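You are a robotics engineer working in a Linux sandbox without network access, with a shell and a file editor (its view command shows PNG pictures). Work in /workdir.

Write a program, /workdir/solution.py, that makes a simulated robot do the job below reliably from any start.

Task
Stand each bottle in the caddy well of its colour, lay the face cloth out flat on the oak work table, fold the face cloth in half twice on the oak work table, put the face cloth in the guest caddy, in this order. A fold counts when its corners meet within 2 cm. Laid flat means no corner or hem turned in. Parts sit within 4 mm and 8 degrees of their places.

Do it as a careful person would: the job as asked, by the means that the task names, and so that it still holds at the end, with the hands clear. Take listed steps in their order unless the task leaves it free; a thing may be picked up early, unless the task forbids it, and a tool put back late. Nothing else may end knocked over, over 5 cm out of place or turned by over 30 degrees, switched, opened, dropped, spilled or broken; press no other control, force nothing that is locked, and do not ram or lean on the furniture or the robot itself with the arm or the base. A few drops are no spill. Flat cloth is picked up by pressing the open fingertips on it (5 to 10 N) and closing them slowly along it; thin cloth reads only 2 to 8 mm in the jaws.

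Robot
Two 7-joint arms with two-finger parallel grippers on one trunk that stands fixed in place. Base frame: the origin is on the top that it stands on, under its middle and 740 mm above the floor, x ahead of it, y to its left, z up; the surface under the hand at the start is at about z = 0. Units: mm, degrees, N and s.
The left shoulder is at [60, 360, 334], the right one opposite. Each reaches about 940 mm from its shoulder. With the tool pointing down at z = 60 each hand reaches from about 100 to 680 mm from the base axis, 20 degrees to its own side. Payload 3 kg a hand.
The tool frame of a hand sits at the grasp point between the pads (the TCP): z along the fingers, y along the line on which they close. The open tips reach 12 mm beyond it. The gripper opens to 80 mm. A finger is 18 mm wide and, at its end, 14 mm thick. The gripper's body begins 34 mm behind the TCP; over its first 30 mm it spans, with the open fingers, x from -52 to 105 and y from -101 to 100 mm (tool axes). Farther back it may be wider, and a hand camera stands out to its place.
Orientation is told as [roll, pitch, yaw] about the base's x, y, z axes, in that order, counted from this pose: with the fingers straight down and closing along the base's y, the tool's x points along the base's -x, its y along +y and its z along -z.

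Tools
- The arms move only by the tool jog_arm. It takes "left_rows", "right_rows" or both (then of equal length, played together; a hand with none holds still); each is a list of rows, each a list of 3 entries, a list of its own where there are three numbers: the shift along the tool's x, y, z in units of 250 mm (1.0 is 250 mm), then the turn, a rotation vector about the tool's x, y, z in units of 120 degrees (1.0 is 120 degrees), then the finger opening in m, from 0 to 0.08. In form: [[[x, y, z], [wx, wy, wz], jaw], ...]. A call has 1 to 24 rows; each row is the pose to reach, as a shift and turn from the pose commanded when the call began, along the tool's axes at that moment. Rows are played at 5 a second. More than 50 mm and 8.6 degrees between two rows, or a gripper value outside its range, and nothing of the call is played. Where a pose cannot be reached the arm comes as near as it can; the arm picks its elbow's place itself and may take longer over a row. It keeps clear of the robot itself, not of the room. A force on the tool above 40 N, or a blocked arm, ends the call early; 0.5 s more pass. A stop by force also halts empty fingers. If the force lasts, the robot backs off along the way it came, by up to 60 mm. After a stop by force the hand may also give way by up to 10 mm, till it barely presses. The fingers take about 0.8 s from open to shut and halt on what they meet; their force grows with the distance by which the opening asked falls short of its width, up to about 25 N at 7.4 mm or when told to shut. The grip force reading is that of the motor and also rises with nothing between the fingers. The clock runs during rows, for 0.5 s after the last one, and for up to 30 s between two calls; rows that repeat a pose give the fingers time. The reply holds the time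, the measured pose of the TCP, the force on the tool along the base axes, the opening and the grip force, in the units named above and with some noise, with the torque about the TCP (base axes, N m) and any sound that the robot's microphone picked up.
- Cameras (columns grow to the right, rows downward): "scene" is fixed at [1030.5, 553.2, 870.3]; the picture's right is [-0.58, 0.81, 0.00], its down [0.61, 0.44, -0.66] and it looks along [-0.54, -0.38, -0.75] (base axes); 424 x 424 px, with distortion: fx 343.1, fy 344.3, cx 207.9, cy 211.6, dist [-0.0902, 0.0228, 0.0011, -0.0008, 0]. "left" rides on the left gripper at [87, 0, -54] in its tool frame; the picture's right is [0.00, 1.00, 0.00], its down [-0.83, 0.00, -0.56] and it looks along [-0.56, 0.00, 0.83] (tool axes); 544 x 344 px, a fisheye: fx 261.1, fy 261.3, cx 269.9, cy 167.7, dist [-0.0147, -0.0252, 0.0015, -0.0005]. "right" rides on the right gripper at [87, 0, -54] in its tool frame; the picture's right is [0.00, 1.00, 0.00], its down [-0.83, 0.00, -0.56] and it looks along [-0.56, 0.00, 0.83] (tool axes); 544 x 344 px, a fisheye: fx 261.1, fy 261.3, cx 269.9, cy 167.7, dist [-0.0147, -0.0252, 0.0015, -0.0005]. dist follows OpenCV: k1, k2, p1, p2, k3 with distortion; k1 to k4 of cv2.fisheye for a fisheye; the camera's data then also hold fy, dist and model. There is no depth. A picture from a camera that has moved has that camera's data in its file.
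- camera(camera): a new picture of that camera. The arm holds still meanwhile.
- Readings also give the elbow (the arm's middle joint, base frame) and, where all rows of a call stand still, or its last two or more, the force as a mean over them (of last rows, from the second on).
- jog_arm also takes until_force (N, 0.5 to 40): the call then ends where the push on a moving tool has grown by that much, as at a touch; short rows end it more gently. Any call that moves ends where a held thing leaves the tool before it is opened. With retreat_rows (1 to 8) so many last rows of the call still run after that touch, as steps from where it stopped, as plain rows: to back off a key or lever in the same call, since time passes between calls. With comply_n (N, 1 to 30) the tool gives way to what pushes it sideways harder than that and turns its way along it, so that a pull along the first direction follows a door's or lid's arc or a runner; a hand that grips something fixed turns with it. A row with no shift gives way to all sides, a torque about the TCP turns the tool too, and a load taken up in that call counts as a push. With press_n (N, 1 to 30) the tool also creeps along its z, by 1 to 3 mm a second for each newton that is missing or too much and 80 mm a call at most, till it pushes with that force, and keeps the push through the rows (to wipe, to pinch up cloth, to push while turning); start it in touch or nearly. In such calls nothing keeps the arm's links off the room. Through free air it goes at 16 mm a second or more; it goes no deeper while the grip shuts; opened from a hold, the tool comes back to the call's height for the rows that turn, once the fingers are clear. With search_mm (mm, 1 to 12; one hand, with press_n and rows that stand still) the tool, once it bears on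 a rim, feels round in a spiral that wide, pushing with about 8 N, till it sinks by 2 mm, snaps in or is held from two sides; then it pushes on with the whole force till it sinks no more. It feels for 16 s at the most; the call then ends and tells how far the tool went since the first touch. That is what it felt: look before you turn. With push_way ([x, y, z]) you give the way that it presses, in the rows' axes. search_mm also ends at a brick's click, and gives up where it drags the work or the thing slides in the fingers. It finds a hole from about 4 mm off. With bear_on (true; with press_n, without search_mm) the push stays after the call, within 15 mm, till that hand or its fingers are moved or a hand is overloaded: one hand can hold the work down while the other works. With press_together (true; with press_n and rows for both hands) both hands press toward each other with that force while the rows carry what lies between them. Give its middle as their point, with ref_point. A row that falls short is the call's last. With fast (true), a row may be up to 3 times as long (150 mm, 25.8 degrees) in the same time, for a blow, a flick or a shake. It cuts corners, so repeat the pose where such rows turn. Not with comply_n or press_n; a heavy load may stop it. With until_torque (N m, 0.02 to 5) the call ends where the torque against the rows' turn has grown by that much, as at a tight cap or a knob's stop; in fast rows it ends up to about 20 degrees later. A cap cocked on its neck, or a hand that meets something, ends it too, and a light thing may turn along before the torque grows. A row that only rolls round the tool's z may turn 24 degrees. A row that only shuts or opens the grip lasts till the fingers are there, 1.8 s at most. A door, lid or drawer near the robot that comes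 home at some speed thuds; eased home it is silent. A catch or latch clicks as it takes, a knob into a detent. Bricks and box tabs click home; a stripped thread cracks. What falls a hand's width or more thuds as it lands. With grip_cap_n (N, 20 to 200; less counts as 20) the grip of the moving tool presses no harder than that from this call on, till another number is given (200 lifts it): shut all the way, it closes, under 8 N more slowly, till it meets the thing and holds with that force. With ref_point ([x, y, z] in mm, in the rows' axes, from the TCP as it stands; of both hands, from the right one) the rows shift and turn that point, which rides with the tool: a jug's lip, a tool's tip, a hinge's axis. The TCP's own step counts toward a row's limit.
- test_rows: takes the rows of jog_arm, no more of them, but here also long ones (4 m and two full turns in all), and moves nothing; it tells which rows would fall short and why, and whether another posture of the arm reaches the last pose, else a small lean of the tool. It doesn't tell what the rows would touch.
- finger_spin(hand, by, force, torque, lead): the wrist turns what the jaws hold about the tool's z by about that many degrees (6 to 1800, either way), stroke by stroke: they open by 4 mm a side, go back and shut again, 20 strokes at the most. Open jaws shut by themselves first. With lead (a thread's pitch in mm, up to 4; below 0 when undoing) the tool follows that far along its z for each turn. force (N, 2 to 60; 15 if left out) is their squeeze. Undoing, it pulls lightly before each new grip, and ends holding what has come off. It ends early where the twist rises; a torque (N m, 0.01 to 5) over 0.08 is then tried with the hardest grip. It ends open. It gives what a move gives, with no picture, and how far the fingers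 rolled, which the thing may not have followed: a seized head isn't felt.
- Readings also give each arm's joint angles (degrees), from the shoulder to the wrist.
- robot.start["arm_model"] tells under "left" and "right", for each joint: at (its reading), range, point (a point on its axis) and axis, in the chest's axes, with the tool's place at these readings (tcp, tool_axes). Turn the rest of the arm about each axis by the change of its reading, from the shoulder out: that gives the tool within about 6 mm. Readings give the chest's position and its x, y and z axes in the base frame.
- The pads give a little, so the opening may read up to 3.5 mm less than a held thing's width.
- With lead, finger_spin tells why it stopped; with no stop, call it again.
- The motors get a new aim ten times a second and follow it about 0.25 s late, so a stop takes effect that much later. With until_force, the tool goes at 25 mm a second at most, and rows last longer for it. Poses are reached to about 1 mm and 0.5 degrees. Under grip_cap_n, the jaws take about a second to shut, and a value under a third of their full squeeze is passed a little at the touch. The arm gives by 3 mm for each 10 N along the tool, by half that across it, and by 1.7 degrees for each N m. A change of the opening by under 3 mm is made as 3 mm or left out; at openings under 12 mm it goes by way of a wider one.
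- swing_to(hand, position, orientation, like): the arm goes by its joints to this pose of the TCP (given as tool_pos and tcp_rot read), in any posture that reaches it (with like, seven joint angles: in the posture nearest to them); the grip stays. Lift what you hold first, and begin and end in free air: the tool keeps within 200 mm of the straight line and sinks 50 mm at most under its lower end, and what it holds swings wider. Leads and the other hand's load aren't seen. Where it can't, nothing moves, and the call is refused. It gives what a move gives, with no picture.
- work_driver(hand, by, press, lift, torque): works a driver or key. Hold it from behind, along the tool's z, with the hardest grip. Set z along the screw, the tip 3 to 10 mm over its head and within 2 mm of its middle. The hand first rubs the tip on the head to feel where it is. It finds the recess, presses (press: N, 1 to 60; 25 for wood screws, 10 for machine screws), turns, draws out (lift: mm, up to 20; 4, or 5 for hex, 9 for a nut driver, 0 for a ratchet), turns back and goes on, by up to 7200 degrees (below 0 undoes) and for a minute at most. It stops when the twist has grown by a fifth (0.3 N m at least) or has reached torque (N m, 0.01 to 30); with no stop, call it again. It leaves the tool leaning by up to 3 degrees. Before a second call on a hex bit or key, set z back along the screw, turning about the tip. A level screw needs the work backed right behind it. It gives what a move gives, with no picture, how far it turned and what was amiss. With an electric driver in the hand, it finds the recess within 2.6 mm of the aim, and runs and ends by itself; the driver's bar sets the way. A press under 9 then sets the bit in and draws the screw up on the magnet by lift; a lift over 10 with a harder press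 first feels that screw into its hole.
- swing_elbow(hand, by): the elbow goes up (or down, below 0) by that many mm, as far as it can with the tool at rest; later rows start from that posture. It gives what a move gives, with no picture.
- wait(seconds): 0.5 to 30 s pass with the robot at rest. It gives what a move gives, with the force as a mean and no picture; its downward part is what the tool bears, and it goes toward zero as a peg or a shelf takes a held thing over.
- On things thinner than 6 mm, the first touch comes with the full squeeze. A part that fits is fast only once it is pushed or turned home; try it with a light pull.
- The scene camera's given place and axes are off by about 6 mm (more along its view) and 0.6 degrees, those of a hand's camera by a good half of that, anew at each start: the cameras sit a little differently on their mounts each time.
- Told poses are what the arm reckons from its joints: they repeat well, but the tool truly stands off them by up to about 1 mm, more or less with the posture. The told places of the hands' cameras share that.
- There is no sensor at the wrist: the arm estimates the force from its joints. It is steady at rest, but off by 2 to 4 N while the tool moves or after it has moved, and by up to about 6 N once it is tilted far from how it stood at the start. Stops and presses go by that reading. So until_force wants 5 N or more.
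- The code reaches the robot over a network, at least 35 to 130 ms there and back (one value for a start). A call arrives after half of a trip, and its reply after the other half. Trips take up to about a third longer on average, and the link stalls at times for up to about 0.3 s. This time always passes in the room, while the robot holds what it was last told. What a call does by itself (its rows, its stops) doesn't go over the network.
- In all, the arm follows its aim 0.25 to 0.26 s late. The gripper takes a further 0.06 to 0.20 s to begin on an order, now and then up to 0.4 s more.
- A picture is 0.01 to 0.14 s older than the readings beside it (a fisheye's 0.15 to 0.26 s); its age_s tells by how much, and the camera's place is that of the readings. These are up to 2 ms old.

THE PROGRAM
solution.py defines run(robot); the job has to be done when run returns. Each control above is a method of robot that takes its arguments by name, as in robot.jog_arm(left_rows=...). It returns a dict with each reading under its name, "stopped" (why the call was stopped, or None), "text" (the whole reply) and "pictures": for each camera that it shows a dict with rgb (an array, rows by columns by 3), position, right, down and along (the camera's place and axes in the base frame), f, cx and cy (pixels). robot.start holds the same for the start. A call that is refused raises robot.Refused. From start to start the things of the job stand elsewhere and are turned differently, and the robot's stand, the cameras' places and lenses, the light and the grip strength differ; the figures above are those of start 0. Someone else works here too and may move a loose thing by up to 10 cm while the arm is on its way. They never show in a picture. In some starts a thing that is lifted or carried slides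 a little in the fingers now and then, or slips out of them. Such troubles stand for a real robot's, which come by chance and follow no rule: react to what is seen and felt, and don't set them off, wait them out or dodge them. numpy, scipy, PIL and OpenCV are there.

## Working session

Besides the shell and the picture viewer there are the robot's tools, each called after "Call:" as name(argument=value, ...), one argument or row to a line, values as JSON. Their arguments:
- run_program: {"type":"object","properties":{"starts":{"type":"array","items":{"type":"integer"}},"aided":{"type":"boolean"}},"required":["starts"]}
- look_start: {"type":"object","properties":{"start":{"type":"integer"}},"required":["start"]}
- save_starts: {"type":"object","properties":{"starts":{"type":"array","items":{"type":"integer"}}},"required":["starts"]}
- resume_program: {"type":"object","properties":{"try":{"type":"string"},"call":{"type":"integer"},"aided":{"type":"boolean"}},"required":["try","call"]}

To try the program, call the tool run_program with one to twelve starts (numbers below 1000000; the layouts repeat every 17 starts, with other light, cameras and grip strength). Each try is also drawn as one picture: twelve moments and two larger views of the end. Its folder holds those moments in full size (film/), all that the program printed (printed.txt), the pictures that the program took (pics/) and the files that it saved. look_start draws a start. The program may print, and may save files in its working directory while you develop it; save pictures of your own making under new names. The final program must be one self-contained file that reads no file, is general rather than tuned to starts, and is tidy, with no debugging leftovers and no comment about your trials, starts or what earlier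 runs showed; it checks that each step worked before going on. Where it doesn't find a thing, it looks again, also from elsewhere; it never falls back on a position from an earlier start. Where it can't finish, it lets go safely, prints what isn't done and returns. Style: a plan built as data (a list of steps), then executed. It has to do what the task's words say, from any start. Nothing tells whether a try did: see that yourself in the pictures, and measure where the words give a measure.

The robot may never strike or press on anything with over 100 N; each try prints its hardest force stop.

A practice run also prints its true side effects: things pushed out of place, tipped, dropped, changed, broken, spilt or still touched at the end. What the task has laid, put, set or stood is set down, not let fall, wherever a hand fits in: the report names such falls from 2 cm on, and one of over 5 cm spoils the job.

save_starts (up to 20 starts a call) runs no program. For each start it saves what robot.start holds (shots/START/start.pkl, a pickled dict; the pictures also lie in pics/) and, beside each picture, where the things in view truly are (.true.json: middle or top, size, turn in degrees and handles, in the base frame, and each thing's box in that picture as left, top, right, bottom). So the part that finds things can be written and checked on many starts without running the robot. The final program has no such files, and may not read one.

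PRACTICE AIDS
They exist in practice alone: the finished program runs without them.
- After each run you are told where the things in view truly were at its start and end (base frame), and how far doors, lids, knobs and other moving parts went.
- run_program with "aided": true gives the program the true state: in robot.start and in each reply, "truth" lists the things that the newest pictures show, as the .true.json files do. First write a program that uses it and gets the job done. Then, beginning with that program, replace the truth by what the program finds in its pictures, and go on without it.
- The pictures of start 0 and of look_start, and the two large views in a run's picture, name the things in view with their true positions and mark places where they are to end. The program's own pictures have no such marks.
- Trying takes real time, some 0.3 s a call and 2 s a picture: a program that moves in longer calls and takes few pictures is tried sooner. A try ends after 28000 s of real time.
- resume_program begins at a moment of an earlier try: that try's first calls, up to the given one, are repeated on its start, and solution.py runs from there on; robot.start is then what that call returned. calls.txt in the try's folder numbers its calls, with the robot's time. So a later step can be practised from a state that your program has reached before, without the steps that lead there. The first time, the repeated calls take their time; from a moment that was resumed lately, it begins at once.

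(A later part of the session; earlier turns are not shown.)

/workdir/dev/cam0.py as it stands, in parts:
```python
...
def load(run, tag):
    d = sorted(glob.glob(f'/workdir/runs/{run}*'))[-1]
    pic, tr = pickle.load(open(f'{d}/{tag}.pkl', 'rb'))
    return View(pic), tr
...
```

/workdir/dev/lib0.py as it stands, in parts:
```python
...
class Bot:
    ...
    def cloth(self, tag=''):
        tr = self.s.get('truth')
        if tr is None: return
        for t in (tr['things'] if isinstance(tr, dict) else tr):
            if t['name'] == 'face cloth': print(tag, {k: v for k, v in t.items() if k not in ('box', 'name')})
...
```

View /tmp/a.png

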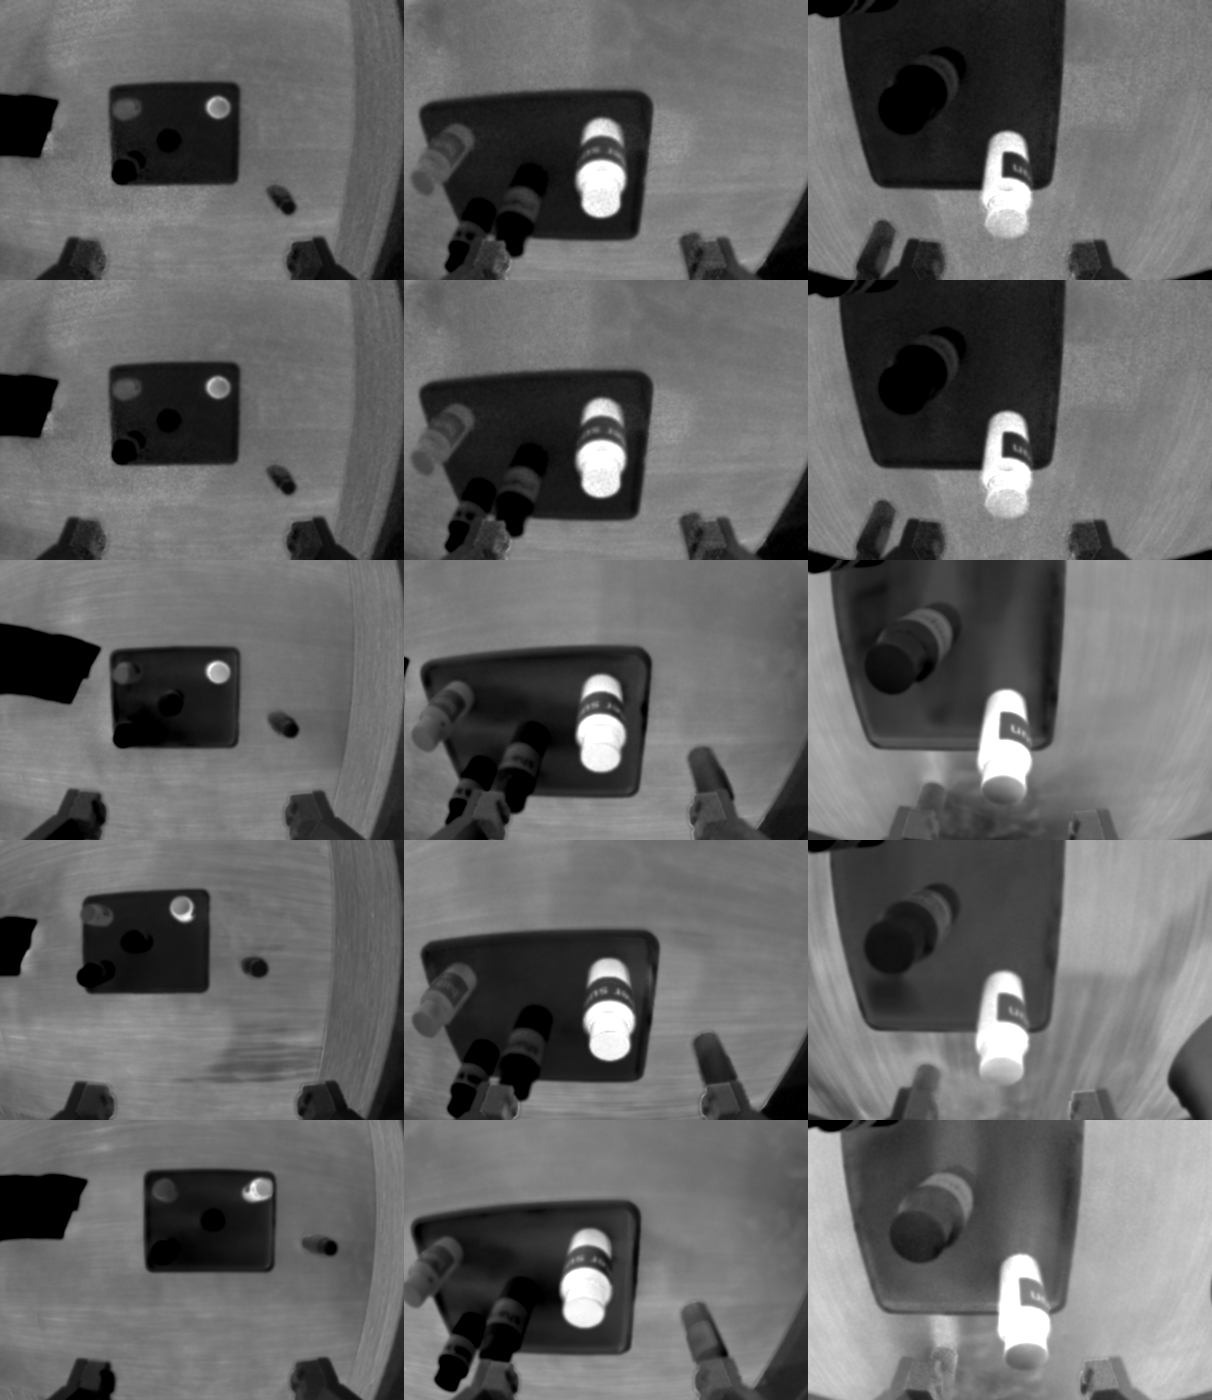

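```bash
mkdir -p /workdir/src; cd /workdir/src; cat > 10_head.py <<'EOF'
"""Stand five bottles in their caddy wells, then spread, fold and stow a face cloth.

Units are mm and degrees in the base frame. A pose is [x, y, z, roll, pitch, yaw].
"""
import math
from dataclasses import dataclass

import cv2
import numpy as np
from scipy.optimize import least_squares, linear_sum_assignment
from scipy.spatial.transform import Rotation

HANDS = ("left", "right")
SHOULDER = {"left": np.array([60.0, 360.0, 334.0]), "right": np.array([60.0, -360.0, 334.0])}
TOOL_DOWN = np.diag([-1.0, 1.0, -1.0])
TABLE_AREA = (130.0, 740.0, -640.0, 620.0)      # x and y limits of the searched table top

HUES = {"orange": 28.0, "green": 112.0, "blue": 215.0, "purple": 283.0, "pink": 352.0}
CLOTH_HUE = 172.0
OAK = np.array([1.0, 0.73, 0.46])               # red, green and blue of oak under even light

WELL_PITCH, WELL_RADIUS, WELL_TOP, CADDY_FLOOR = 44.0, 15.0, 25.0, 5.0
LABEL_BEHIND, BAY_BEHIND = 32.0, 155.0          # from the row of wells to the labels and the cloth bay


class Failure(Exception):
    """A step that could not be done."""


# ---------------------------------------------------------------- geometry

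def pose(xy, z, yaw=0.0, pitch=0.0, roll=0.0):
    return np.array([xy[0], xy[1], z, roll, pitch, yaw], float)


def axes(p):
    return Rotation.from_euler("xyz", p[3:], degrees=True).as_matrix() @ TOOL_DOWN


def heading(angle):
    return np.array([math.cos(math.radians(angle)), math.sin(math.radians(angle))])


def bearing(v):
    return math.degrees(math.atan2(v[1], v[0]))


def wrap(angle, period=360.0):
    return (angle + period / 2) % period - period / 2


def length(v):
    return float(np.linalg.norm(v))


def unit(v):
    return np.asarray(v, float) / max(length(v), 1e-9)


def at_height(xy, z):
    xy = np.asarray(xy, float)
    return np.concatenate([xy, np.broadcast_to(z, xy.shape[:-1])[..., None]], -1)
EOF
cat > 20_view.py <<'EOF'


# ---------------------------------------------------------------- pictures

def sample(image, pixels):
    """Interpolated values of an image at an array of pixel positions."""
    flat = pixels.reshape(-1, 2).astype(np.float32)
    rows = np.pad(flat, ((0, -len(flat) % 1024), (0, 0))).reshape(-1, 1024, 2)
    values = cv2.remap(image, rows[..., 0], rows[..., 1], cv2.INTER_LINEAR)
    return values.reshape(-1, *image.shape[2:])[:len(flat)].reshape(*pixels.shape[:-1], *image.shape[2:])


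def ramp(values, low, high):
    return np.clip((values - low) / (high - low), 0.0, 1.0)


def oak_gains(rgb):
    """Channel gains that take a camera's colour cast out, from the oak in a picture."""
    hue, saturation, value = cv2.split(cv2.cvtColor(cv2.blur(rgb, (5, 5)).astype(np.float32), cv2.COLOR_RGB2HSV))
    oak = (hue > 18) & (hue < 45) & (saturation > 0.35) & (value > 70) & (value < 245)
    if oak.sum() < 500:
        return np.ones(3)
    colours = rgb[oak].astype(float)
    return (OAK / np.median(colours / colours[:, :1], axis=0)) ** 0.8


class View:
    """A hand camera's picture. `mount` corrects the camera's told place: a shift and a turn in its own axes."""

    def __init__(self, picture, mount, gains):
        self.picture = picture
        self.focal = np.array([picture["f"], picture["fy"]], float)
        self.middle = np.array([picture["cx"], picture["cy"]], float)
        self.lens = np.array(picture["dist"], float)
        self.remount(mount)
        self.rgb = cv2.GaussianBlur(picture["rgb"].astype(np.float32), (0, 0), 0.7)
        self.log = np.log(self.rgb + 8)
        balanced = self.rgb * np.asarray(gains, np.float32)
        self.hue, self.saturation, self.value = cv2.split(cv2.cvtColor(balanced, cv2.COLOR_RGB2HSV))
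        self.clear = self._clear_of_hand()

    def remount(self, mount):
        told = Rotation.from_matrix([self.picture[k] for k in ("right", "down", "along")]).as_matrix()
        self.origin = np.array(self.picture["position"], float) + told.T @ mount[:3]
        self.frame = Rotation.from_rotvec(mount[3:], degrees=True).as_matrix() @ told

    def _clear_of_hand(self):
        """1 inside the lens's circle and above the gripper's body."""
        v, u = np.indices(self.hue.shape)
        u, v = (u - self.middle[0]) / self.focal[0], (v - self.middle[1]) / self.focal[1]
        return ((np.hypot(u, v) < 1.0) & (v < 0.55 - 0.17 * u * u)).astype(np.float32)

    def _bend(self, angle):
        a2 = np.minimum(angle, 1.35) ** 2
        return 1 + a2 * (self.lens[0] + a2 * (self.lens[1] + a2 * (self.lens[2] + a2 * self.lens[3])))

    def project(self, points):
        local = (np.asarray(points, float) - self.origin) @ self.frame.T
        aside = np.hypot(local[..., 0], local[..., 1]) + 1e-9
        angle = np.arctan2(aside, local[..., 2])
        return local[..., :2] * (angle * self._bend(angle) / aside)[..., None] * self.focal + self.middle

    def rays(self, pixels):
        flat = (np.asarray(pixels, float) - self.middle) / self.focal
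        bent = np.hypot(flat[..., 0], flat[..., 1]) + 1e-9
        angle = bent
        for _ in range(6):
            angle = bent / self._bend(angle)
        return np.concatenate([flat * (np.sin(angle) / bent)[..., None], np.cos(angle)[..., None]], -1) @ self.frame

    def on_level(self, pixels, z):
        rays = self.rays(pixels)
        return self.origin[:2] + rays[..., :2] * ((z - self.origin[2]) / np.minimum(rays[..., 2:], -1e-3))

    def at(self, image, points):
        return sample(image, self.project(points))

    def tinted(self, hue, spread, saturation):
        near = ramp(np.abs(wrap(self.hue - hue)), spread + 5, spread - 5)
        return near * ramp(self.saturation, 0.6 * saturation, 1.2 * saturation) * ramp(self.value, 15, 30) * self.clear

    def evidence(self, colour):
        """How much each pixel looks like a bottle's colour, or the cloth's, from 0 to 1."""
        if colour == "cloth":
            return self.tinted(CLOTH_HUE, 27, 0.17)
        if colour == "orange":
            warmth = self.log[..., 0] - self.log[..., 2]
            brown = (np.abs(wrap(self.hue - 30)) < 18) & (self.saturation > 0.3) & (self.clear > 0)
            oak = np.percentile(warmth[brown], 60) if brown.any() else 0.8
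            return ramp(warmth - oak, 0.2, 0.55) * self.tinted(24, 16, 0.4)
        spread, saturation = {"green": (32, 0.28), "blue": (18, 0.33), "purple": (32, 0.22), "pink": (17, 0.22)}[colour]
        return self.tinted(HUES[colour], spread, saturation)


class Grid:
    """A raster on the table: rows run along x, columns along y."""

    def __init__(self, area, cell):
        self.corner, self.cell = np.array([area[0], area[2]], float), cell
        xs, ys = np.arange(area[0], area[1], cell), np.arange(area[2], area[3], cell)
        self.xy = np.stack(np.meshgrid(xs, ys, indexing="ij"), -1)

    def place(self, pixels):
        return self.corner + np.asarray(pixels, float)[..., ::-1] * self.cell

    def at(self, image, xy):
        return sample(image.astype(np.float32), ((np.asarray(xy, float) - self.corner) / self.cell)[..., ::-1])

    def peak(self, score):
        return self.xy[np.unravel_index(np.argmax(score), score.shape)], float(score.max())


def steepest(profiles):
    """Sub-sample index and size of the largest value in each row."""
    best = np.clip(profiles.argmax(1), 1, profiles.shape[1] - 2)
    before, peak, after = (profiles[np.arange(len(best)), best + k] for k in (-1, 0, 1))
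    return best + np.clip(0.5 * (before - after) / np.minimum(before - 2 * peak + after, -1e-9), -1, 1), peak
EOF
cat > 30_caddy.py <<'EOF'


# ---------------------------------------------------------------- the caddy

@dataclass
class Caddy:
    middle: np.ndarray      # the middle well
    yaw: float              # from the cloth bay toward the wells
    colours: list           # of the wells, from right to left

    def point(self, out, left):
        return self.middle + np.multiply.outer(out, heading(self.yaw)) + np.multiply.outer(left, heading(self.yaw + 90))

    def well(self, colour):
        return self.point(0.0, (self.colours.index(colour) - 2) * WELL_PITCH)


def find_caddy(view):
    """The row of five coloured labels, with the wells beside it, or None."""
    grid = Grid(TABLE_AREA, 2.0)
    top = at_height(grid.xy, WELL_TOP)
    log, seen = view.at(view.log, top), view.at(view.clear, top)
    chroma = np.dstack([log[..., 0] - log[..., 1], log[..., 2] - log[..., 1], 0.5 * log.max(2)])
    chroma = cv2.blur(chroma, (7, 7))
    marked = sum(cv2.dilate(cv2.blur(view.at(view.evidence(c), top), (7, 7)), np.ones((3, 3))) for c in HUES)
    places = grid.xy[(cv2.erode(seen, np.ones((9, 9))) > 0.5) & (marked > 0.4)]
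    if not len(places):
        return None
    lefts, best = np.arange(-2, 3) * WELL_PITCH, (0.0, None, None)
    for yaw in np.arange(-60.0, 61.0, 2.0):
        row = places[:, None] + np.multiply.outer(lefts, heading(yaw + 90))
        labels = grid.at(chroma, row)
        bay = np.median(grid.at(chroma, row - 34 * heading(yaw)), axis=1, keepdims=True)
        apart = np.linalg.norm(labels - bay, axis=2)
        unlike = np.linalg.norm(np.diff(labels, axis=1), axis=2)
        score = np.minimum(apart, 1.0).mean(1) + apart.min(1) + np.minimum(unlike, 1.0).mean(1) + unlike.min(1)
        score *= grid.at(seen, row).min(1)
        if score.max() > best[0]:
            best = (score.max(), places[score.argmax()], yaw)
    if best[0] < 1.5:
        return None
    caddy = Caddy(best[1] + LABEL_BEHIND * heading(best[2]), best[2], [])
    caddy = centre_on_labels(view, caddy)
    out, left = np.meshgrid(np.linspace(-9, 9, 5) - LABEL_BEHIND, np.linspace(-15, 15, 7))
    misfit = []
    for centre in lefts:
        hues = view.at(view.hue, at_height(caddy.point(out, left + centre), WELL_TOP))
        misfit.append([np.median(np.abs(wrap(hues - hue))) for hue in HUES.values()])
    caddy.colours = [list(HUES)[k] for k in linear_sum_assignment(np.array(misfit))[1]]
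    return caddy


def centre_on_labels(view, caddy):
    """Shift and turn a rough estimate until the labels' borders fit."""
    border = [(s * 12.3, a, s, 0) for s in (-1, 1) for a in np.linspace(-16, 16, 5)]
    border += [(a, s * 20.3, 0, s) for s in (-1, 1) for a in np.linspace(-8, 8, 3)]
    border = np.array([(o - LABEL_BEHIND, l + k * WELL_PITCH, no, nl) for k in range(-2, 3) for o, l, no, nl in border])
    for span, turn in ((14.0, 5.0), (2.0, 1.0)):
        steps = np.linspace(-span, span, 15)
        shifts = np.stack(np.meshgrid(steps, steps), -1).reshape(-1, 1, 2)
        best = (-1.0, caddy)
        for yaw in caddy.yaw + np.linspace(-turn, turn, 9):
            trial = Caddy(caddy.middle, yaw, caddy.colours)
            inner, outer = (view.at(view.log, at_height(trial.point(*(border[:, :2] + d * border[:, 2:]).T) + shifts, WELL_TOP))
                            for d in (-2.0, 1.5))
            score = np.minimum(np.linalg.norm(inner - outer, axis=2), 0.9).mean(1)
            if score.max() > best[0]:
                best = (score.max(), Caddy(caddy.middle + shifts[score.argmax(), 0], yaw, caddy.colours))
        caddy = best[1]
    return caddy


def trace_well(view, guess, slack=5.0):
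    """The centre of an empty well near `guess` and the pixels of its rim, or None."""
    angles = np.linspace(0, 2 * np.pi, 48, endpoint=False)
    ring = np.stack([np.cos(angles), np.sin(angles)], -1)
    light = view.log.mean(2)
    steps = np.arange(-slack, slack + 0.1, 1.0)
    centres = guess + np.stack(np.meshgrid(steps, steps), -1).reshape(-1, 1, 2)
    inner, outer = (view.at(light, at_height(centres + (WELL_RADIUS + d) * ring, WELL_TOP)) for d in (-1.5, 1.5))
    centre = centres[np.minimum(outer - inner, 0.6).mean(1).argmax(), 0]
    radii = WELL_RADIUS + np.arange(-3, 3.01, 0.25)
    spokes = at_height(centre + ring[:, None] * radii[:, None], WELL_TOP)
    index, rise = steepest(np.gradient(cv2.blur(view.at(view.rgb.mean(2), spokes), (3, 1)), axis=1))
    contrast = view.at(light, spokes[:, -3]) - view.at(light, spokes[:, 2])
    good = (contrast > 0.15) & (view.at(view.clear, spokes[:, -1]) > 0.9)
    if good.sum() < 30:
        return None
    rim = (centre + ring * (radii[0] + 0.25 * index)[:, None])[good]
    fit = least_squares(lambda c: np.linalg.norm(rim - c[:2], axis=1) - c[2], [*centre, WELL_RADIUS], loss="cauchy", f_scale=0.3)
    near = np.abs(fit.fun) < 0.8
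    if near.sum() < 28 or abs(fit.x[2] - WELL_RADIUS) > 1.5:
        return None
    return fit.x[:2], view.project(at_height(rim[near], WELL_TOP))


def calibrate(views, caddy):
    """The camera's mount error and the caddy's place, from the wells seen in several views."""
    rims = []
    for view in views:
        for left in np.arange(-2, 3) * WELL_PITCH:
            found = trace_well(view, caddy.point(0.0, left), slack=10.0)
            if found:
                rims.append((view, left, found[1]))
    if len(rims) < 3 * len(views):
        return None

    def misfit(p):
        for view in views:
            view.remount(p[:6])
        trial = Caddy(p[6:8], p[8], caddy.colours)
        off = [np.linalg.norm(view.on_level(rim, WELL_TOP) - trial.point(0.0, left), axis=1) - p[9] for view, left, rim in rims]
        return np.concatenate(off + [p[:3] / 4.0, p[3:6] / 0.5])

    fit = least_squares(misfit, [0] * 6 + [*caddy.middle, caddy.yaw, WELL_RADIUS], loss="soft_l1", f_scale=0.5)
    return fit.x[:6], Caddy(fit.x[6:8], fit.x[8], caddy.colours)
EOF
cat > /workdir/dev/off.py <<'EOF'
import glob, os, pickle, time
for f in sorted(glob.glob('/workdir/src/*.py')): exec(compile(open(f).read(), f, 'exec'))
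np.set_printoptions(precision=2, suppress=True, linewidth=200)
def ld(d, t, mount=np.zeros(6), gains=None):
    pic, tr = pickle.load(open(f'{d}/{t}.pkl', 'rb'))
    T = {}
    for x in tr or []: T.setdefault(x['name'], {}).update(x)
    return View(pic, mount, oak_gains(pic['rgb']) if gains is None else gains), T
def save(im, name='/tmp/a.png'): cv2.imwrite(name, np.ascontiguousarray(np.clip(im, 0, 255).astype(np.uint8)[:, :, ::-1]))
RUNS = [d for d in sorted(glob.glob('/workdir/runs/00[67]*')) if os.path.exists(d + '/sr.pkl')]
EOF
cd /workdir/dev; cat > t1.py <<'EOF'
exec(open('off.py').read())
M={}
for d in RUNS:
    t=time.time()
    v,T=ld(d,'sr'); c=find_caddy(v); top=np.array(T['guest caddy']['top'][:2])
    print(os.path.basename(d), c.middle-top, round(c.yaw,2), c.colours, '%.1fs'%(time.time()-t))
    V=[v]+[ld(d,t)[0] for t in ('c0','c1','c2','c3')]
    rims=[(w,l,f[1]) for w in V[1:] for l in np.arange(-2,3)*44. for f in [trace_well(w,c.point(0.,l),10.)] if f]
    def mis(p):
        for w in V: w.remount(p[:6])
        tr=Caddy(p[6:8],p[8],[])
        return np.concatenate([np.linalg.norm(w.on_level(r,p[10])-tr.point(0.,l*p[11]/44),axis=1)-p[9] for w,l,r in rims]+[p[:3]/4,p[3:6]/.5])
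    f=least_squares(mis,[0]*6+[*c.middle,c.yaw,15,25,44],loss='soft_l1',f_scale=.5)
    print('   ',len(rims),f.x[:6],f.x[6:8]-top,f.x[8:],'rms %.2f'%f.fun.std())
EOF
python3 t1.py
```

```text
006_start2 [154.84  -2.45] 0.25 ['purple', 'pink', 'green', 'blue', 'orange'] 0.5s
    18 [-0.66  2.61  0.93  0.1   0.21 -0.1 ] [156.69  -1.08] [-0.02 14.03 39.85 42.41] rms 0.50/workdir/src/20_view.py:24: RuntimeWarning: invalid value encountered in divide
  return (OAK / np.median(colours / colours[:, :1], axis=0)) ** 0.8
/workdir/src/30_caddy.py:25: RuntimeWarning: overflow encountered in add
  marked = sum(cv2.dilate(cv2.blur(view.at(view.evidence(c), top), (7, 7)), np.ones((3, 3))) for c in HUES)
Traceback (most recent call last):
  File "/workdir/dev/t1.py", line 6, in <module>
    print(os.path.basename(d), c.middle-top, round(c.yaw,2), c.colours, '%.1fs'%(time.time()-t))
                               ^^^^^^^^
AttributeError: 'NoneType' object has no attribute 'middle'
```

```bash
cd /workdir/dev; sed -i 's/colours = rgb\[oak\].astype(float)/colours = rgb[oak] + 1.0/' ../src/20_view.py; cat > t1.py <<'EOF'
exec(open('off.py').read())
for d in RUNS:
    v,T=ld(d,'sr'); c=find_caddy(v); top=np.array(T['guest caddy']['top'][:2])
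    print(os.path.basename(d), c.middle-top, round(c.yaw,2), [x[:2] for x in c.colours])
    for t in ('sr','c0','c1','c2','c3'):
        w=ld(d,t)[0]
        F=[(l,trace_well(w,c.point(0.,l),10.)) for l in np.arange(-2,3)*44.]
        F=[(l,f) for l,f in F if f]
        P=np.array([f[0]-top-[155,l] for l,f in F]); L=np.array([l for l,f in F])
        rad=[np.linalg.norm(w.on_level(f[1],25)-f[0],axis=1) for l,f in F]
        k=np.polyfit(L,P,1)
        if d in RUNS[:4]: print('    ',t,len(F),'off',k[1],'slope%',k[0]*100,'res',(P-np.outer(L,k[0])-k[1]).std(0),'r %.2f sd %.2f'%(np.mean([r.mean() for r in rad]),np.mean([r.std() for r in rad])))
EOF
python3 t1.py
```

```text
006_start2 [154.84  -2.45] 0.25 ['pu', 'pi', 'gr', 'bl', 'or']
     sr 5 off [ 2.56 -2.61] slope% [-0.79  2.4 ] res [0.09 0.07] r 14.60 sd 0.31
     c0 5 off [6.13 0.76] slope% [-0.74  5.26] res [0.03 0.05] r 15.41 sd 0.14
     c1 5 off [ 3.97 -3.13] slope% [-0.4   4.41] res [0.04 0.1 ] r 15.19 sd 0.17
     c2 5 off [0.01 1.1 ] slope% [0.09 3.88] res [0.02 0.07] r 15.10 sd 0.15
     c3 3 off [0.87 0.71] slope% [-0.57  5.97] res [0.01 0.05] r 15.48 sd 0.12
006_start23 [140.95  96.3 ] 29.25 ['pi', 'bl', 'or', 'pu', 'gr']Traceback (most recent call last):
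  File "/workdir/dev/t1.py", line 11, in <module>
    k=np.polyfit(L,P,1)
    raise TypeError("expected non-empty vector for x")
TypeError: expected non-empty vector for x
```

```bash
cd /workdir/dev; python3 - <<'EOF'
import re
p='/workdir/src/30_caddy.py'; s=open(p).read()
old=s[s.index('    grid = Grid(TABLE_AREA, 2.0)'):s.index('    caddy = Caddy(best[1]')]
new='''    grid = Grid(TABLE_AREA, 2.0)
    top = at_height(grid.xy, WELL_TOP)
    shares = np.dstack([cv2.blur(view.at(view.evidence(c), top), (7, 7)) for c in HUES])
    places = grid.xy[cv2.dilate(shares.max(2), np.ones((5, 5))) > 0.3]
    if not len(places):
        return None
    lefts, best = np.arange(-2, 3) * WELL_PITCH, (0.0, None, None)
    layers = [np.ascontiguousarray(layer) for layer in shares.transpose(2, 0, 1)]
    light = cv2.blur(view.at(view.log.max(2), top), (7, 7))
    for yaw in np.arange(-180.0, 180.0, 3.0):
        row = places[:, None] + np.multiply.outer(lefts, heading(yaw + 90))
        labels = np.dstack([grid.at(layer, row) for layer in layers])
        coloured, varied = np.minimum(labels.max(2), 0.6).sum(1), np.minimum(labels.max(1), 0.6).sum(1)
        darker = grid.at(light, row - LABEL_BEHIND * heading(yaw)) - grid.at(light, row + LABEL_BEHIND * heading(yaw))
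        score = np.minimum(coloured, varied) + np.clip(darker, -0.3, 0.3).sum(1)
        if score.max() > best[0]:
            best = (score.max(), places[score.argmax()], yaw)
    if best[0] < 2.6:
        return None
'''
s=s.replace(old,new)
open(p,'w').write(s)
EOF
sed -i 's/44.0, 15.0, 25.0, 5.0/44.0, 14.7, 28.0, 5.0/' ../src/10_head.py
cat > t1.py <<'EOF'
exec(open('off.py').read())
for d in RUNS:
    t=time.time()
    v,T=ld(d,'sr'); c=find_caddy(v); top=np.array(T['guest caddy']['top'][:2])
    print(os.path.basename(d), c.middle-top, round(c.yaw,2), [x[:2] for x in c.colours], '%.1fs'%(time.time()-t))
    V=[v]+[ld(d,t)[0] for t in ('c0','c1','c2','c3')]
    rims=[(w,l,f[1]) for w in V for l in np.arange(-2,3)*44. for f in [trace_well(w,c.point(0.,l),10.)] if f]
    def mis(p):
        for w in V: w.remount(p[:6])
        tr=Caddy(p[6:8],p[8],[])
        return np.concatenate([(np.linalg.norm(w.on_level(r,p[10])-tr.point(0.,l*p[11]/44),axis=1)-p[9])*170/(w.origin[2]-p[10]) for w,l,r in rims]+[p[:3]/4,p[3:6]/.5])
    f=least_squares(mis,[0]*6+[*c.middle,c.yaw,15,25,44],loss='soft_l1',f_scale=.5)
    print('   ',len(rims),f.x[:6],f.x[6:8]-top,f.x[8:],'rms %.2f'%f.fun.std())
EOF
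python3 t1.py
```

```text
006_start2 [153.96  -2.67] 0.25 ['pu', 'pi', 'gr', 'bl', 'or'] 1.2s
    23 [-2.88 -2.74  4.14  0.8  -0.43 -0.35] [157.05  -1.15] [-0.12 14.41 31.68 43.59] rms 0.51
006_start23 [157.1   -2.47] 0.0 ['pu', 'pi', 'gr', 'bl', 'or'] 1.2s
    24 [-0.29 -1.37 -7.57 -0.17 -0.35 -0.06] [156.05  -0.93] [ 0.03 14.61 28.68 43.78] rms 0.25
007_start10 [154.53  -1.25] 0.25 ['pu', 'pi', 'gr', 'bl', 'or'] 1.5s
    23 [ 0.27 -0.02 -0.74  0.28 -0.14 -0.11] [156.61   0.58] [ 0.04 14.47 29.96 43.56] rms 0.21
007_start22 [155.53  -4.1 ] 0.0 ['pu', 'pi', 'gr', 'bl', 'or'] 1.6s
    24 [ 0.34 -5.15  0.46  0.64 -0.53 -0.02] [155.66   0.83] [-0.01 14.63 30.04 43.79] rms 0.42
007_start28 [148.96  -2.1 ] 0.25 ['pu', 'pi', 'gr', 'bl', 'or'] 2.0s
    23 [-3.16  3.71  0.67  0.28 -0.81 -0.82] [154.49   0.46] [-0.58 14.54 33.5  43.71] rms 0.65
007_start30 [151.82  -0.63] -0.5 ['pu', 'pi', 'gr', 'bl', 'or'] 1.5s
    23 [-1.27  3.65 -4.13 -0.21  0.17  1.71] [156.85  -2.15] [ 1.32 14.85 37.26 44.35] rms 0.40
007_start34 [156.29  -9.57] -0.25 ['pu', 'pi', 'gr', 'bl', 'or'] 2.0s
    23 [ 2.6  -0.56 -5.02  0.7  -0.67  1.11] [155.9   -0.89] [ 0.84 14.01 45.76 41.9 ] rms 0.98
007_start7 [ 64.85 584.38] -75.25 ['or', 'pi', 'pu', 'bl', 'gr'] 1.3s
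    0 [0. 0. 0. 0. 0. 0.] [ 64.85 584.38] [-75.25  15.    25.    44.  ] rms 0.00
007_start8 [150.24   2.75] 0.0 ['pu', 'pi', 'gr', 'bl', 'or'] 1.7s
    23 [-0.59  1.43 -8.5   0.87  0.12 -0.5 ] [156.46   0.11] [-0.54 14.4  34.65 43.13] rms 0.32
007_start9 [148.43  -0.14] 0.0 ['pu', 'pi', 'gr', 'bl', 'or'] 1.8s
    23 [-1.42  3.99  0.72  0.49 -0.06  0.33] [156.53   0.16] [ 0.32 14.48 33.36 43.32] rms 0.41
```

```bash
cd /workdir/dev; python3 - <<'EOF'
p='/workdir/src/30_caddy.py'; s=open(p).read()
old=s[s.index('def find_caddy'):s.index('    caddy = Caddy(best[1]')]
new='''def find_caddy(view, near=None):
    """The row of five coloured labels with the wells beside it, or None. `near` is where it last stood."""
    grid = Grid(TABLE_AREA, 2.0)
    top = at_height(grid.xy, WELL_TOP)
    shares = [cv2.blur(view.at(view.evidence(colour), top), (7, 7)) for colour in HUES]
    light = view.at(view.log.mean(2), top)
    hollow = np.clip(cv2.blur(light, (21, 21)) - cv2.blur(light, (9, 9)), 0, 0.3)
    hollow *= cv2.erode(view.at(view.clear, top), np.ones((21, 21)))
    places = grid.xy[cv2.dilate(np.max(shares, axis=0), np.ones((5, 5))) > 0.3]
    yaws = np.arange(-180.0, 180.0, 3.0)
    if near:
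        places = places[np.linalg.norm(places - near.middle, axis=1) < 170]
        yaws = near.yaw + np.arange(-45.0, 46.0, 3.0)
    if not len(places):
        return None
    lefts, best = np.arange(-2, 3) * WELL_PITCH, (0.0, None, None)
    for yaw in yaws:
        row = places[:, None] + np.multiply.outer(lefts, heading(yaw + 90))
        labels = np.minimum(np.dstack([grid.at(share, row) for share in shares]), 0.6)
        score = np.minimum(labels.max(2).sum(1), labels.max(1).sum(1))
        score += 2 * grid.at(hollow, row + LABEL_BEHIND * heading(yaw)).sum(1)
        if score.max() > best[0]:
            best = (score.max(), places[score.argmax()], yaw)
    if best[0] < (1.7 if near else 3.4):
        return None
'''
s=s.replace(old,new); open(p,'w').write(s)
p='/workdir/src/20_view.py'; s=open(p).read()
s=s.replace('''        return near * ramp(self.saturation, 0.6 * saturation, 1.2 * saturation) * ramp(self.value, 15, 30) * self.clear''','''        vivid = self.saturation / (saturation * (1 - 0.4 * self.glare))
        return near * ramp(vivid, 0.6, 1.2) * ramp(self.value, 15, 30) * self.clear''')
s=s.replace('''        self.clear = self._clear_of_hand()''','''        self.glare = ramp(self.rgb.max(2), 225, 250)
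        self.clear = self._clear_of_hand()''')
s=s.replace('''self.tinted(24, 16, 0.4)''','''self.tinted(24 + 8 * self.glare, 16 + 8 * self.glare, 0.4)''')
open(p,'w').write(s)
EOF
cat > /workdir/src/40_bottle.py <<'EOF'


# ---------------------------------------------------------------- the bottles

@dataclass
class Bottle:
    colour: str
    foot: np.ndarray        # the middle of its bottom
    axis: np.ndarray        # from the bottom toward the cap

    @property
    def shape(self):
        """Height of the body, whole height and the cap's radius."""
        return BOTTLE_SHAPES.get(self.colour, TALL_BOTTLE)

    @property
    def upright(self):
        return self.axis[2] > 0.9


def bottle_likeness(view, evidence, shape, feet, axis):
    """For each foot position: how well the colour fills a bottle's outline and stops at it."""
    body, height, _ = shape
    sight = feet + axis * height / 2 - view.origin
    side = np.cross(sight, axis)
    side /= np.linalg.norm(side, axis=-1, keepdims=True) + 1e-9
    away = np.cross(axis, side)

    def mean(spots):
        spots = np.array(spots, float)
        points = feet[:, None] + spots[:, :1] * axis + spots[:, 1:2] * side[:, None] + spots[:, 2:] * away[:, None]
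        return view.at(evidence, points).mean(1)

    low = mean([(h, s, -9) for h in (3, 9) for s in (-8, 0, 8)])
    waist = mean([(body * h, s, 0) for h in (0.3, 0.55, 0.8) for s in (-10, 0, 10)])
    high = mean([(h, s, a) for h, a in ((body - 3, -9), (body + 5, -8), (height, 0), (height, 6)) for s in (-6, 6)])
    beside = mean([(h, s, 0) for h in (5, body / 2, body) for s in (-20, 20)])
    beyond = mean([(h, s, a) for h, a in ((-3, -20), (height + 3, 17)) for s in (-6, 6)])
    return 0.35 * low + 0.2 * waist + 0.45 * high - 0.5 * beside - 0.4 * beyond


def rim_points(bottle, eye):
    """Points on the edges of a bottle that show from `eye`: height on the axis, radius, outward way, is a rim."""
    body, height, cap = bottle.shape
    to_eye = eye - bottle.foot
    eye_height = to_eye @ bottle.axis
    flat = to_eye - eye_height * bottle.axis
    toward = unit(flat)
    side = np.cross(bottle.axis, toward)
    limb = math.acos(min(BOTTLE_RADIUS / max(length(flat), 1e-6), 1.0))
    full = np.linspace(0, 2 * np.pi, 28, endpoint=False)
    marks = [(0.0, BOTTLE_RADIUS, a, 1) for a in (full if eye_height < 0 else np.linspace(-0.85, 0.85, 16) * limb)]
    marks += [(h, BOTTLE_RADIUS, a, 0) for h in np.linspace(4, body - 4, 12) for a in (-limb, limb)]
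    marks += [(height, cap, a, 1) for a in (full if eye_height > height else np.linspace(-1.2, 1.2, 12))]
    heights, radii, angles, rims = np.array(marks).T
    return heights, radii, np.outer(np.cos(angles), toward) + np.outer(np.sin(angles), side), rims > 0
EOF
python3 - <<'EOF'
p='/workdir/src/10_head.py'; s=open(p).read()
s=s.replace('''WELL_PITCH, WELL''','''BOTTLE_RADIUS = 14.0
TALL_BOTTLE = (62.0, 78.0, 11.0)                # height of the body, whole height, radius of the cap
BOTTLE_SHAPES = {"pink": (50.0, 64.0, 12.5)}
WELL_PITCH, WELL''',1); open(p,'w').write(s)
EOF
cat > t2.py <<'EOF'
exec(open('off.py').read())
N=dict(orange='after sun', blue='bath foam', green='hand wash', pink='bath salts', purple='shampoo')
for d in RUNS:
    v,T=ld(d,'sr'); c=find_caddy(v); print(c.middle-T['guest caddy']['top'][:2], ''.join(x[:2] for x in c.colours),end=' | ')
    v,T=ld(d,'sl'); g=Grid(TABLE_AREA,4.); feet=at_height(g.xy,3.).reshape(-1,3)
    for col in HUES:
        s=bottle_likeness(v,v.evidence(col),Bottle(col,0,0).shape,feet,np.array([0,0,1.]))
        e=np.linalg.norm(feet[:,:2]-T[N[col]+' bottle']['centre'][:2],axis=1)
        print(col[:2],'%.2f/%.2f(%d)'%(s[e<25].max(),s[e>50].max(),e[s.argmax()]),end=' ')
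    print()
ims=[]
for d,t,col in [(RUNS[2],'rpink','pink'),(RUNS[2],'rblue','blue'),(RUNS[3],'rpurple','purple'),(RUNS[3],'rpink','pink')]:
    v,T=ld(d,t); b=T[N[col]+' bottle']; B=Bottle(col,np.array(b['centre'][:2]+[b['foot_top_z'][0]]),np.array([0,0,1.]))
    h,r,o,rim=rim_points(B,v.origin); P=v.project(B.foot+np.outer(h,B.axis)+o*r[:,None])
    im=cv2.resize(v.picture['rgb'][100:260,220:320],None,fx=4,fy=4,interpolation=cv2.INTER_CUBIC)
    for p in P: cv2.circle(im,tuple(((p-[220,100])*4+1.5).round().astype(int)),1,(255,255,0),-1)
    ims.append(im)
save(np.hstack(ims))
EOF
python3 t2.py
```

```text
[153.96  -2.67] pupigrblor | or 0.08/0.21(734) gr 0.80/0.19(2) bl 0.74/0.00(2) pu 0.36/0.00(5) pi 0.76/0.09(5) 
[156.86  -2.43] pupigrblor | or 0.24/0.18(5) gr 0.69/0.06(2) bl 0.60/0.09(1) pu 0.77/0.01(11) pi 0.81/0.10(9) 
[154.57  -1.  ] pupigrblor | or 0.46/0.14(3) gr 0.74/0.02(11) bl 0.80/0.02(2) pu 0.80/0.00(2) pi 0.95/0.05(3) 
[155.53  -4.1 ] pupigrblor | or 0.53/0.06(4) gr 0.87/0.03(3) bl 0.85/0.11(1) pu 0.83/0.00(9) pi 0.71/0.05(20) 
[148.96  -2.1 ] pupigrblor | or 0.43/0.03(3) gr 0.68/0.11(5) bl 0.86/0.23(8) pu 1.00/0.00(1) pi 0.98/0.02(3) 
[151.71  -0.43] pupigrblor | or 0.57/0.09(5) gr 0.99/0.06(1) bl 0.79/0.03(3) pu 0.87/0.00(8) pi 0.89/0.03(2) 
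[156.29  -9.57] pupigrblor | or 0.43/0.12(5) gr 0.85/0.28(3) bl 0.82/0.24(4) pu 0.88/0.00(7) pi 0.97/0.07(7) 
[157.71  -3.86] pupigrblor | or 0.38/0.13(1) gr 0.83/0.01(8) bl 0.79/0.00(1) pu 0.82/0.00(5) pi 0.92/0.02(5) 
[150.24   2.75] pupigrblor | or 0.64/0.12(3) gr 0.95/0.03(3) bl 0.79/0.13(2) pu 0.74/0.00(15) pi 0.85/0.05(1) 
[148.43  -0.14] pupigrblor | or 0.34/0.05(1) gr 0.87/0.03(4) bl 0.78/0.08(5) pu 0.81/0.00(1) pi 0.91/0.01(1) 
```

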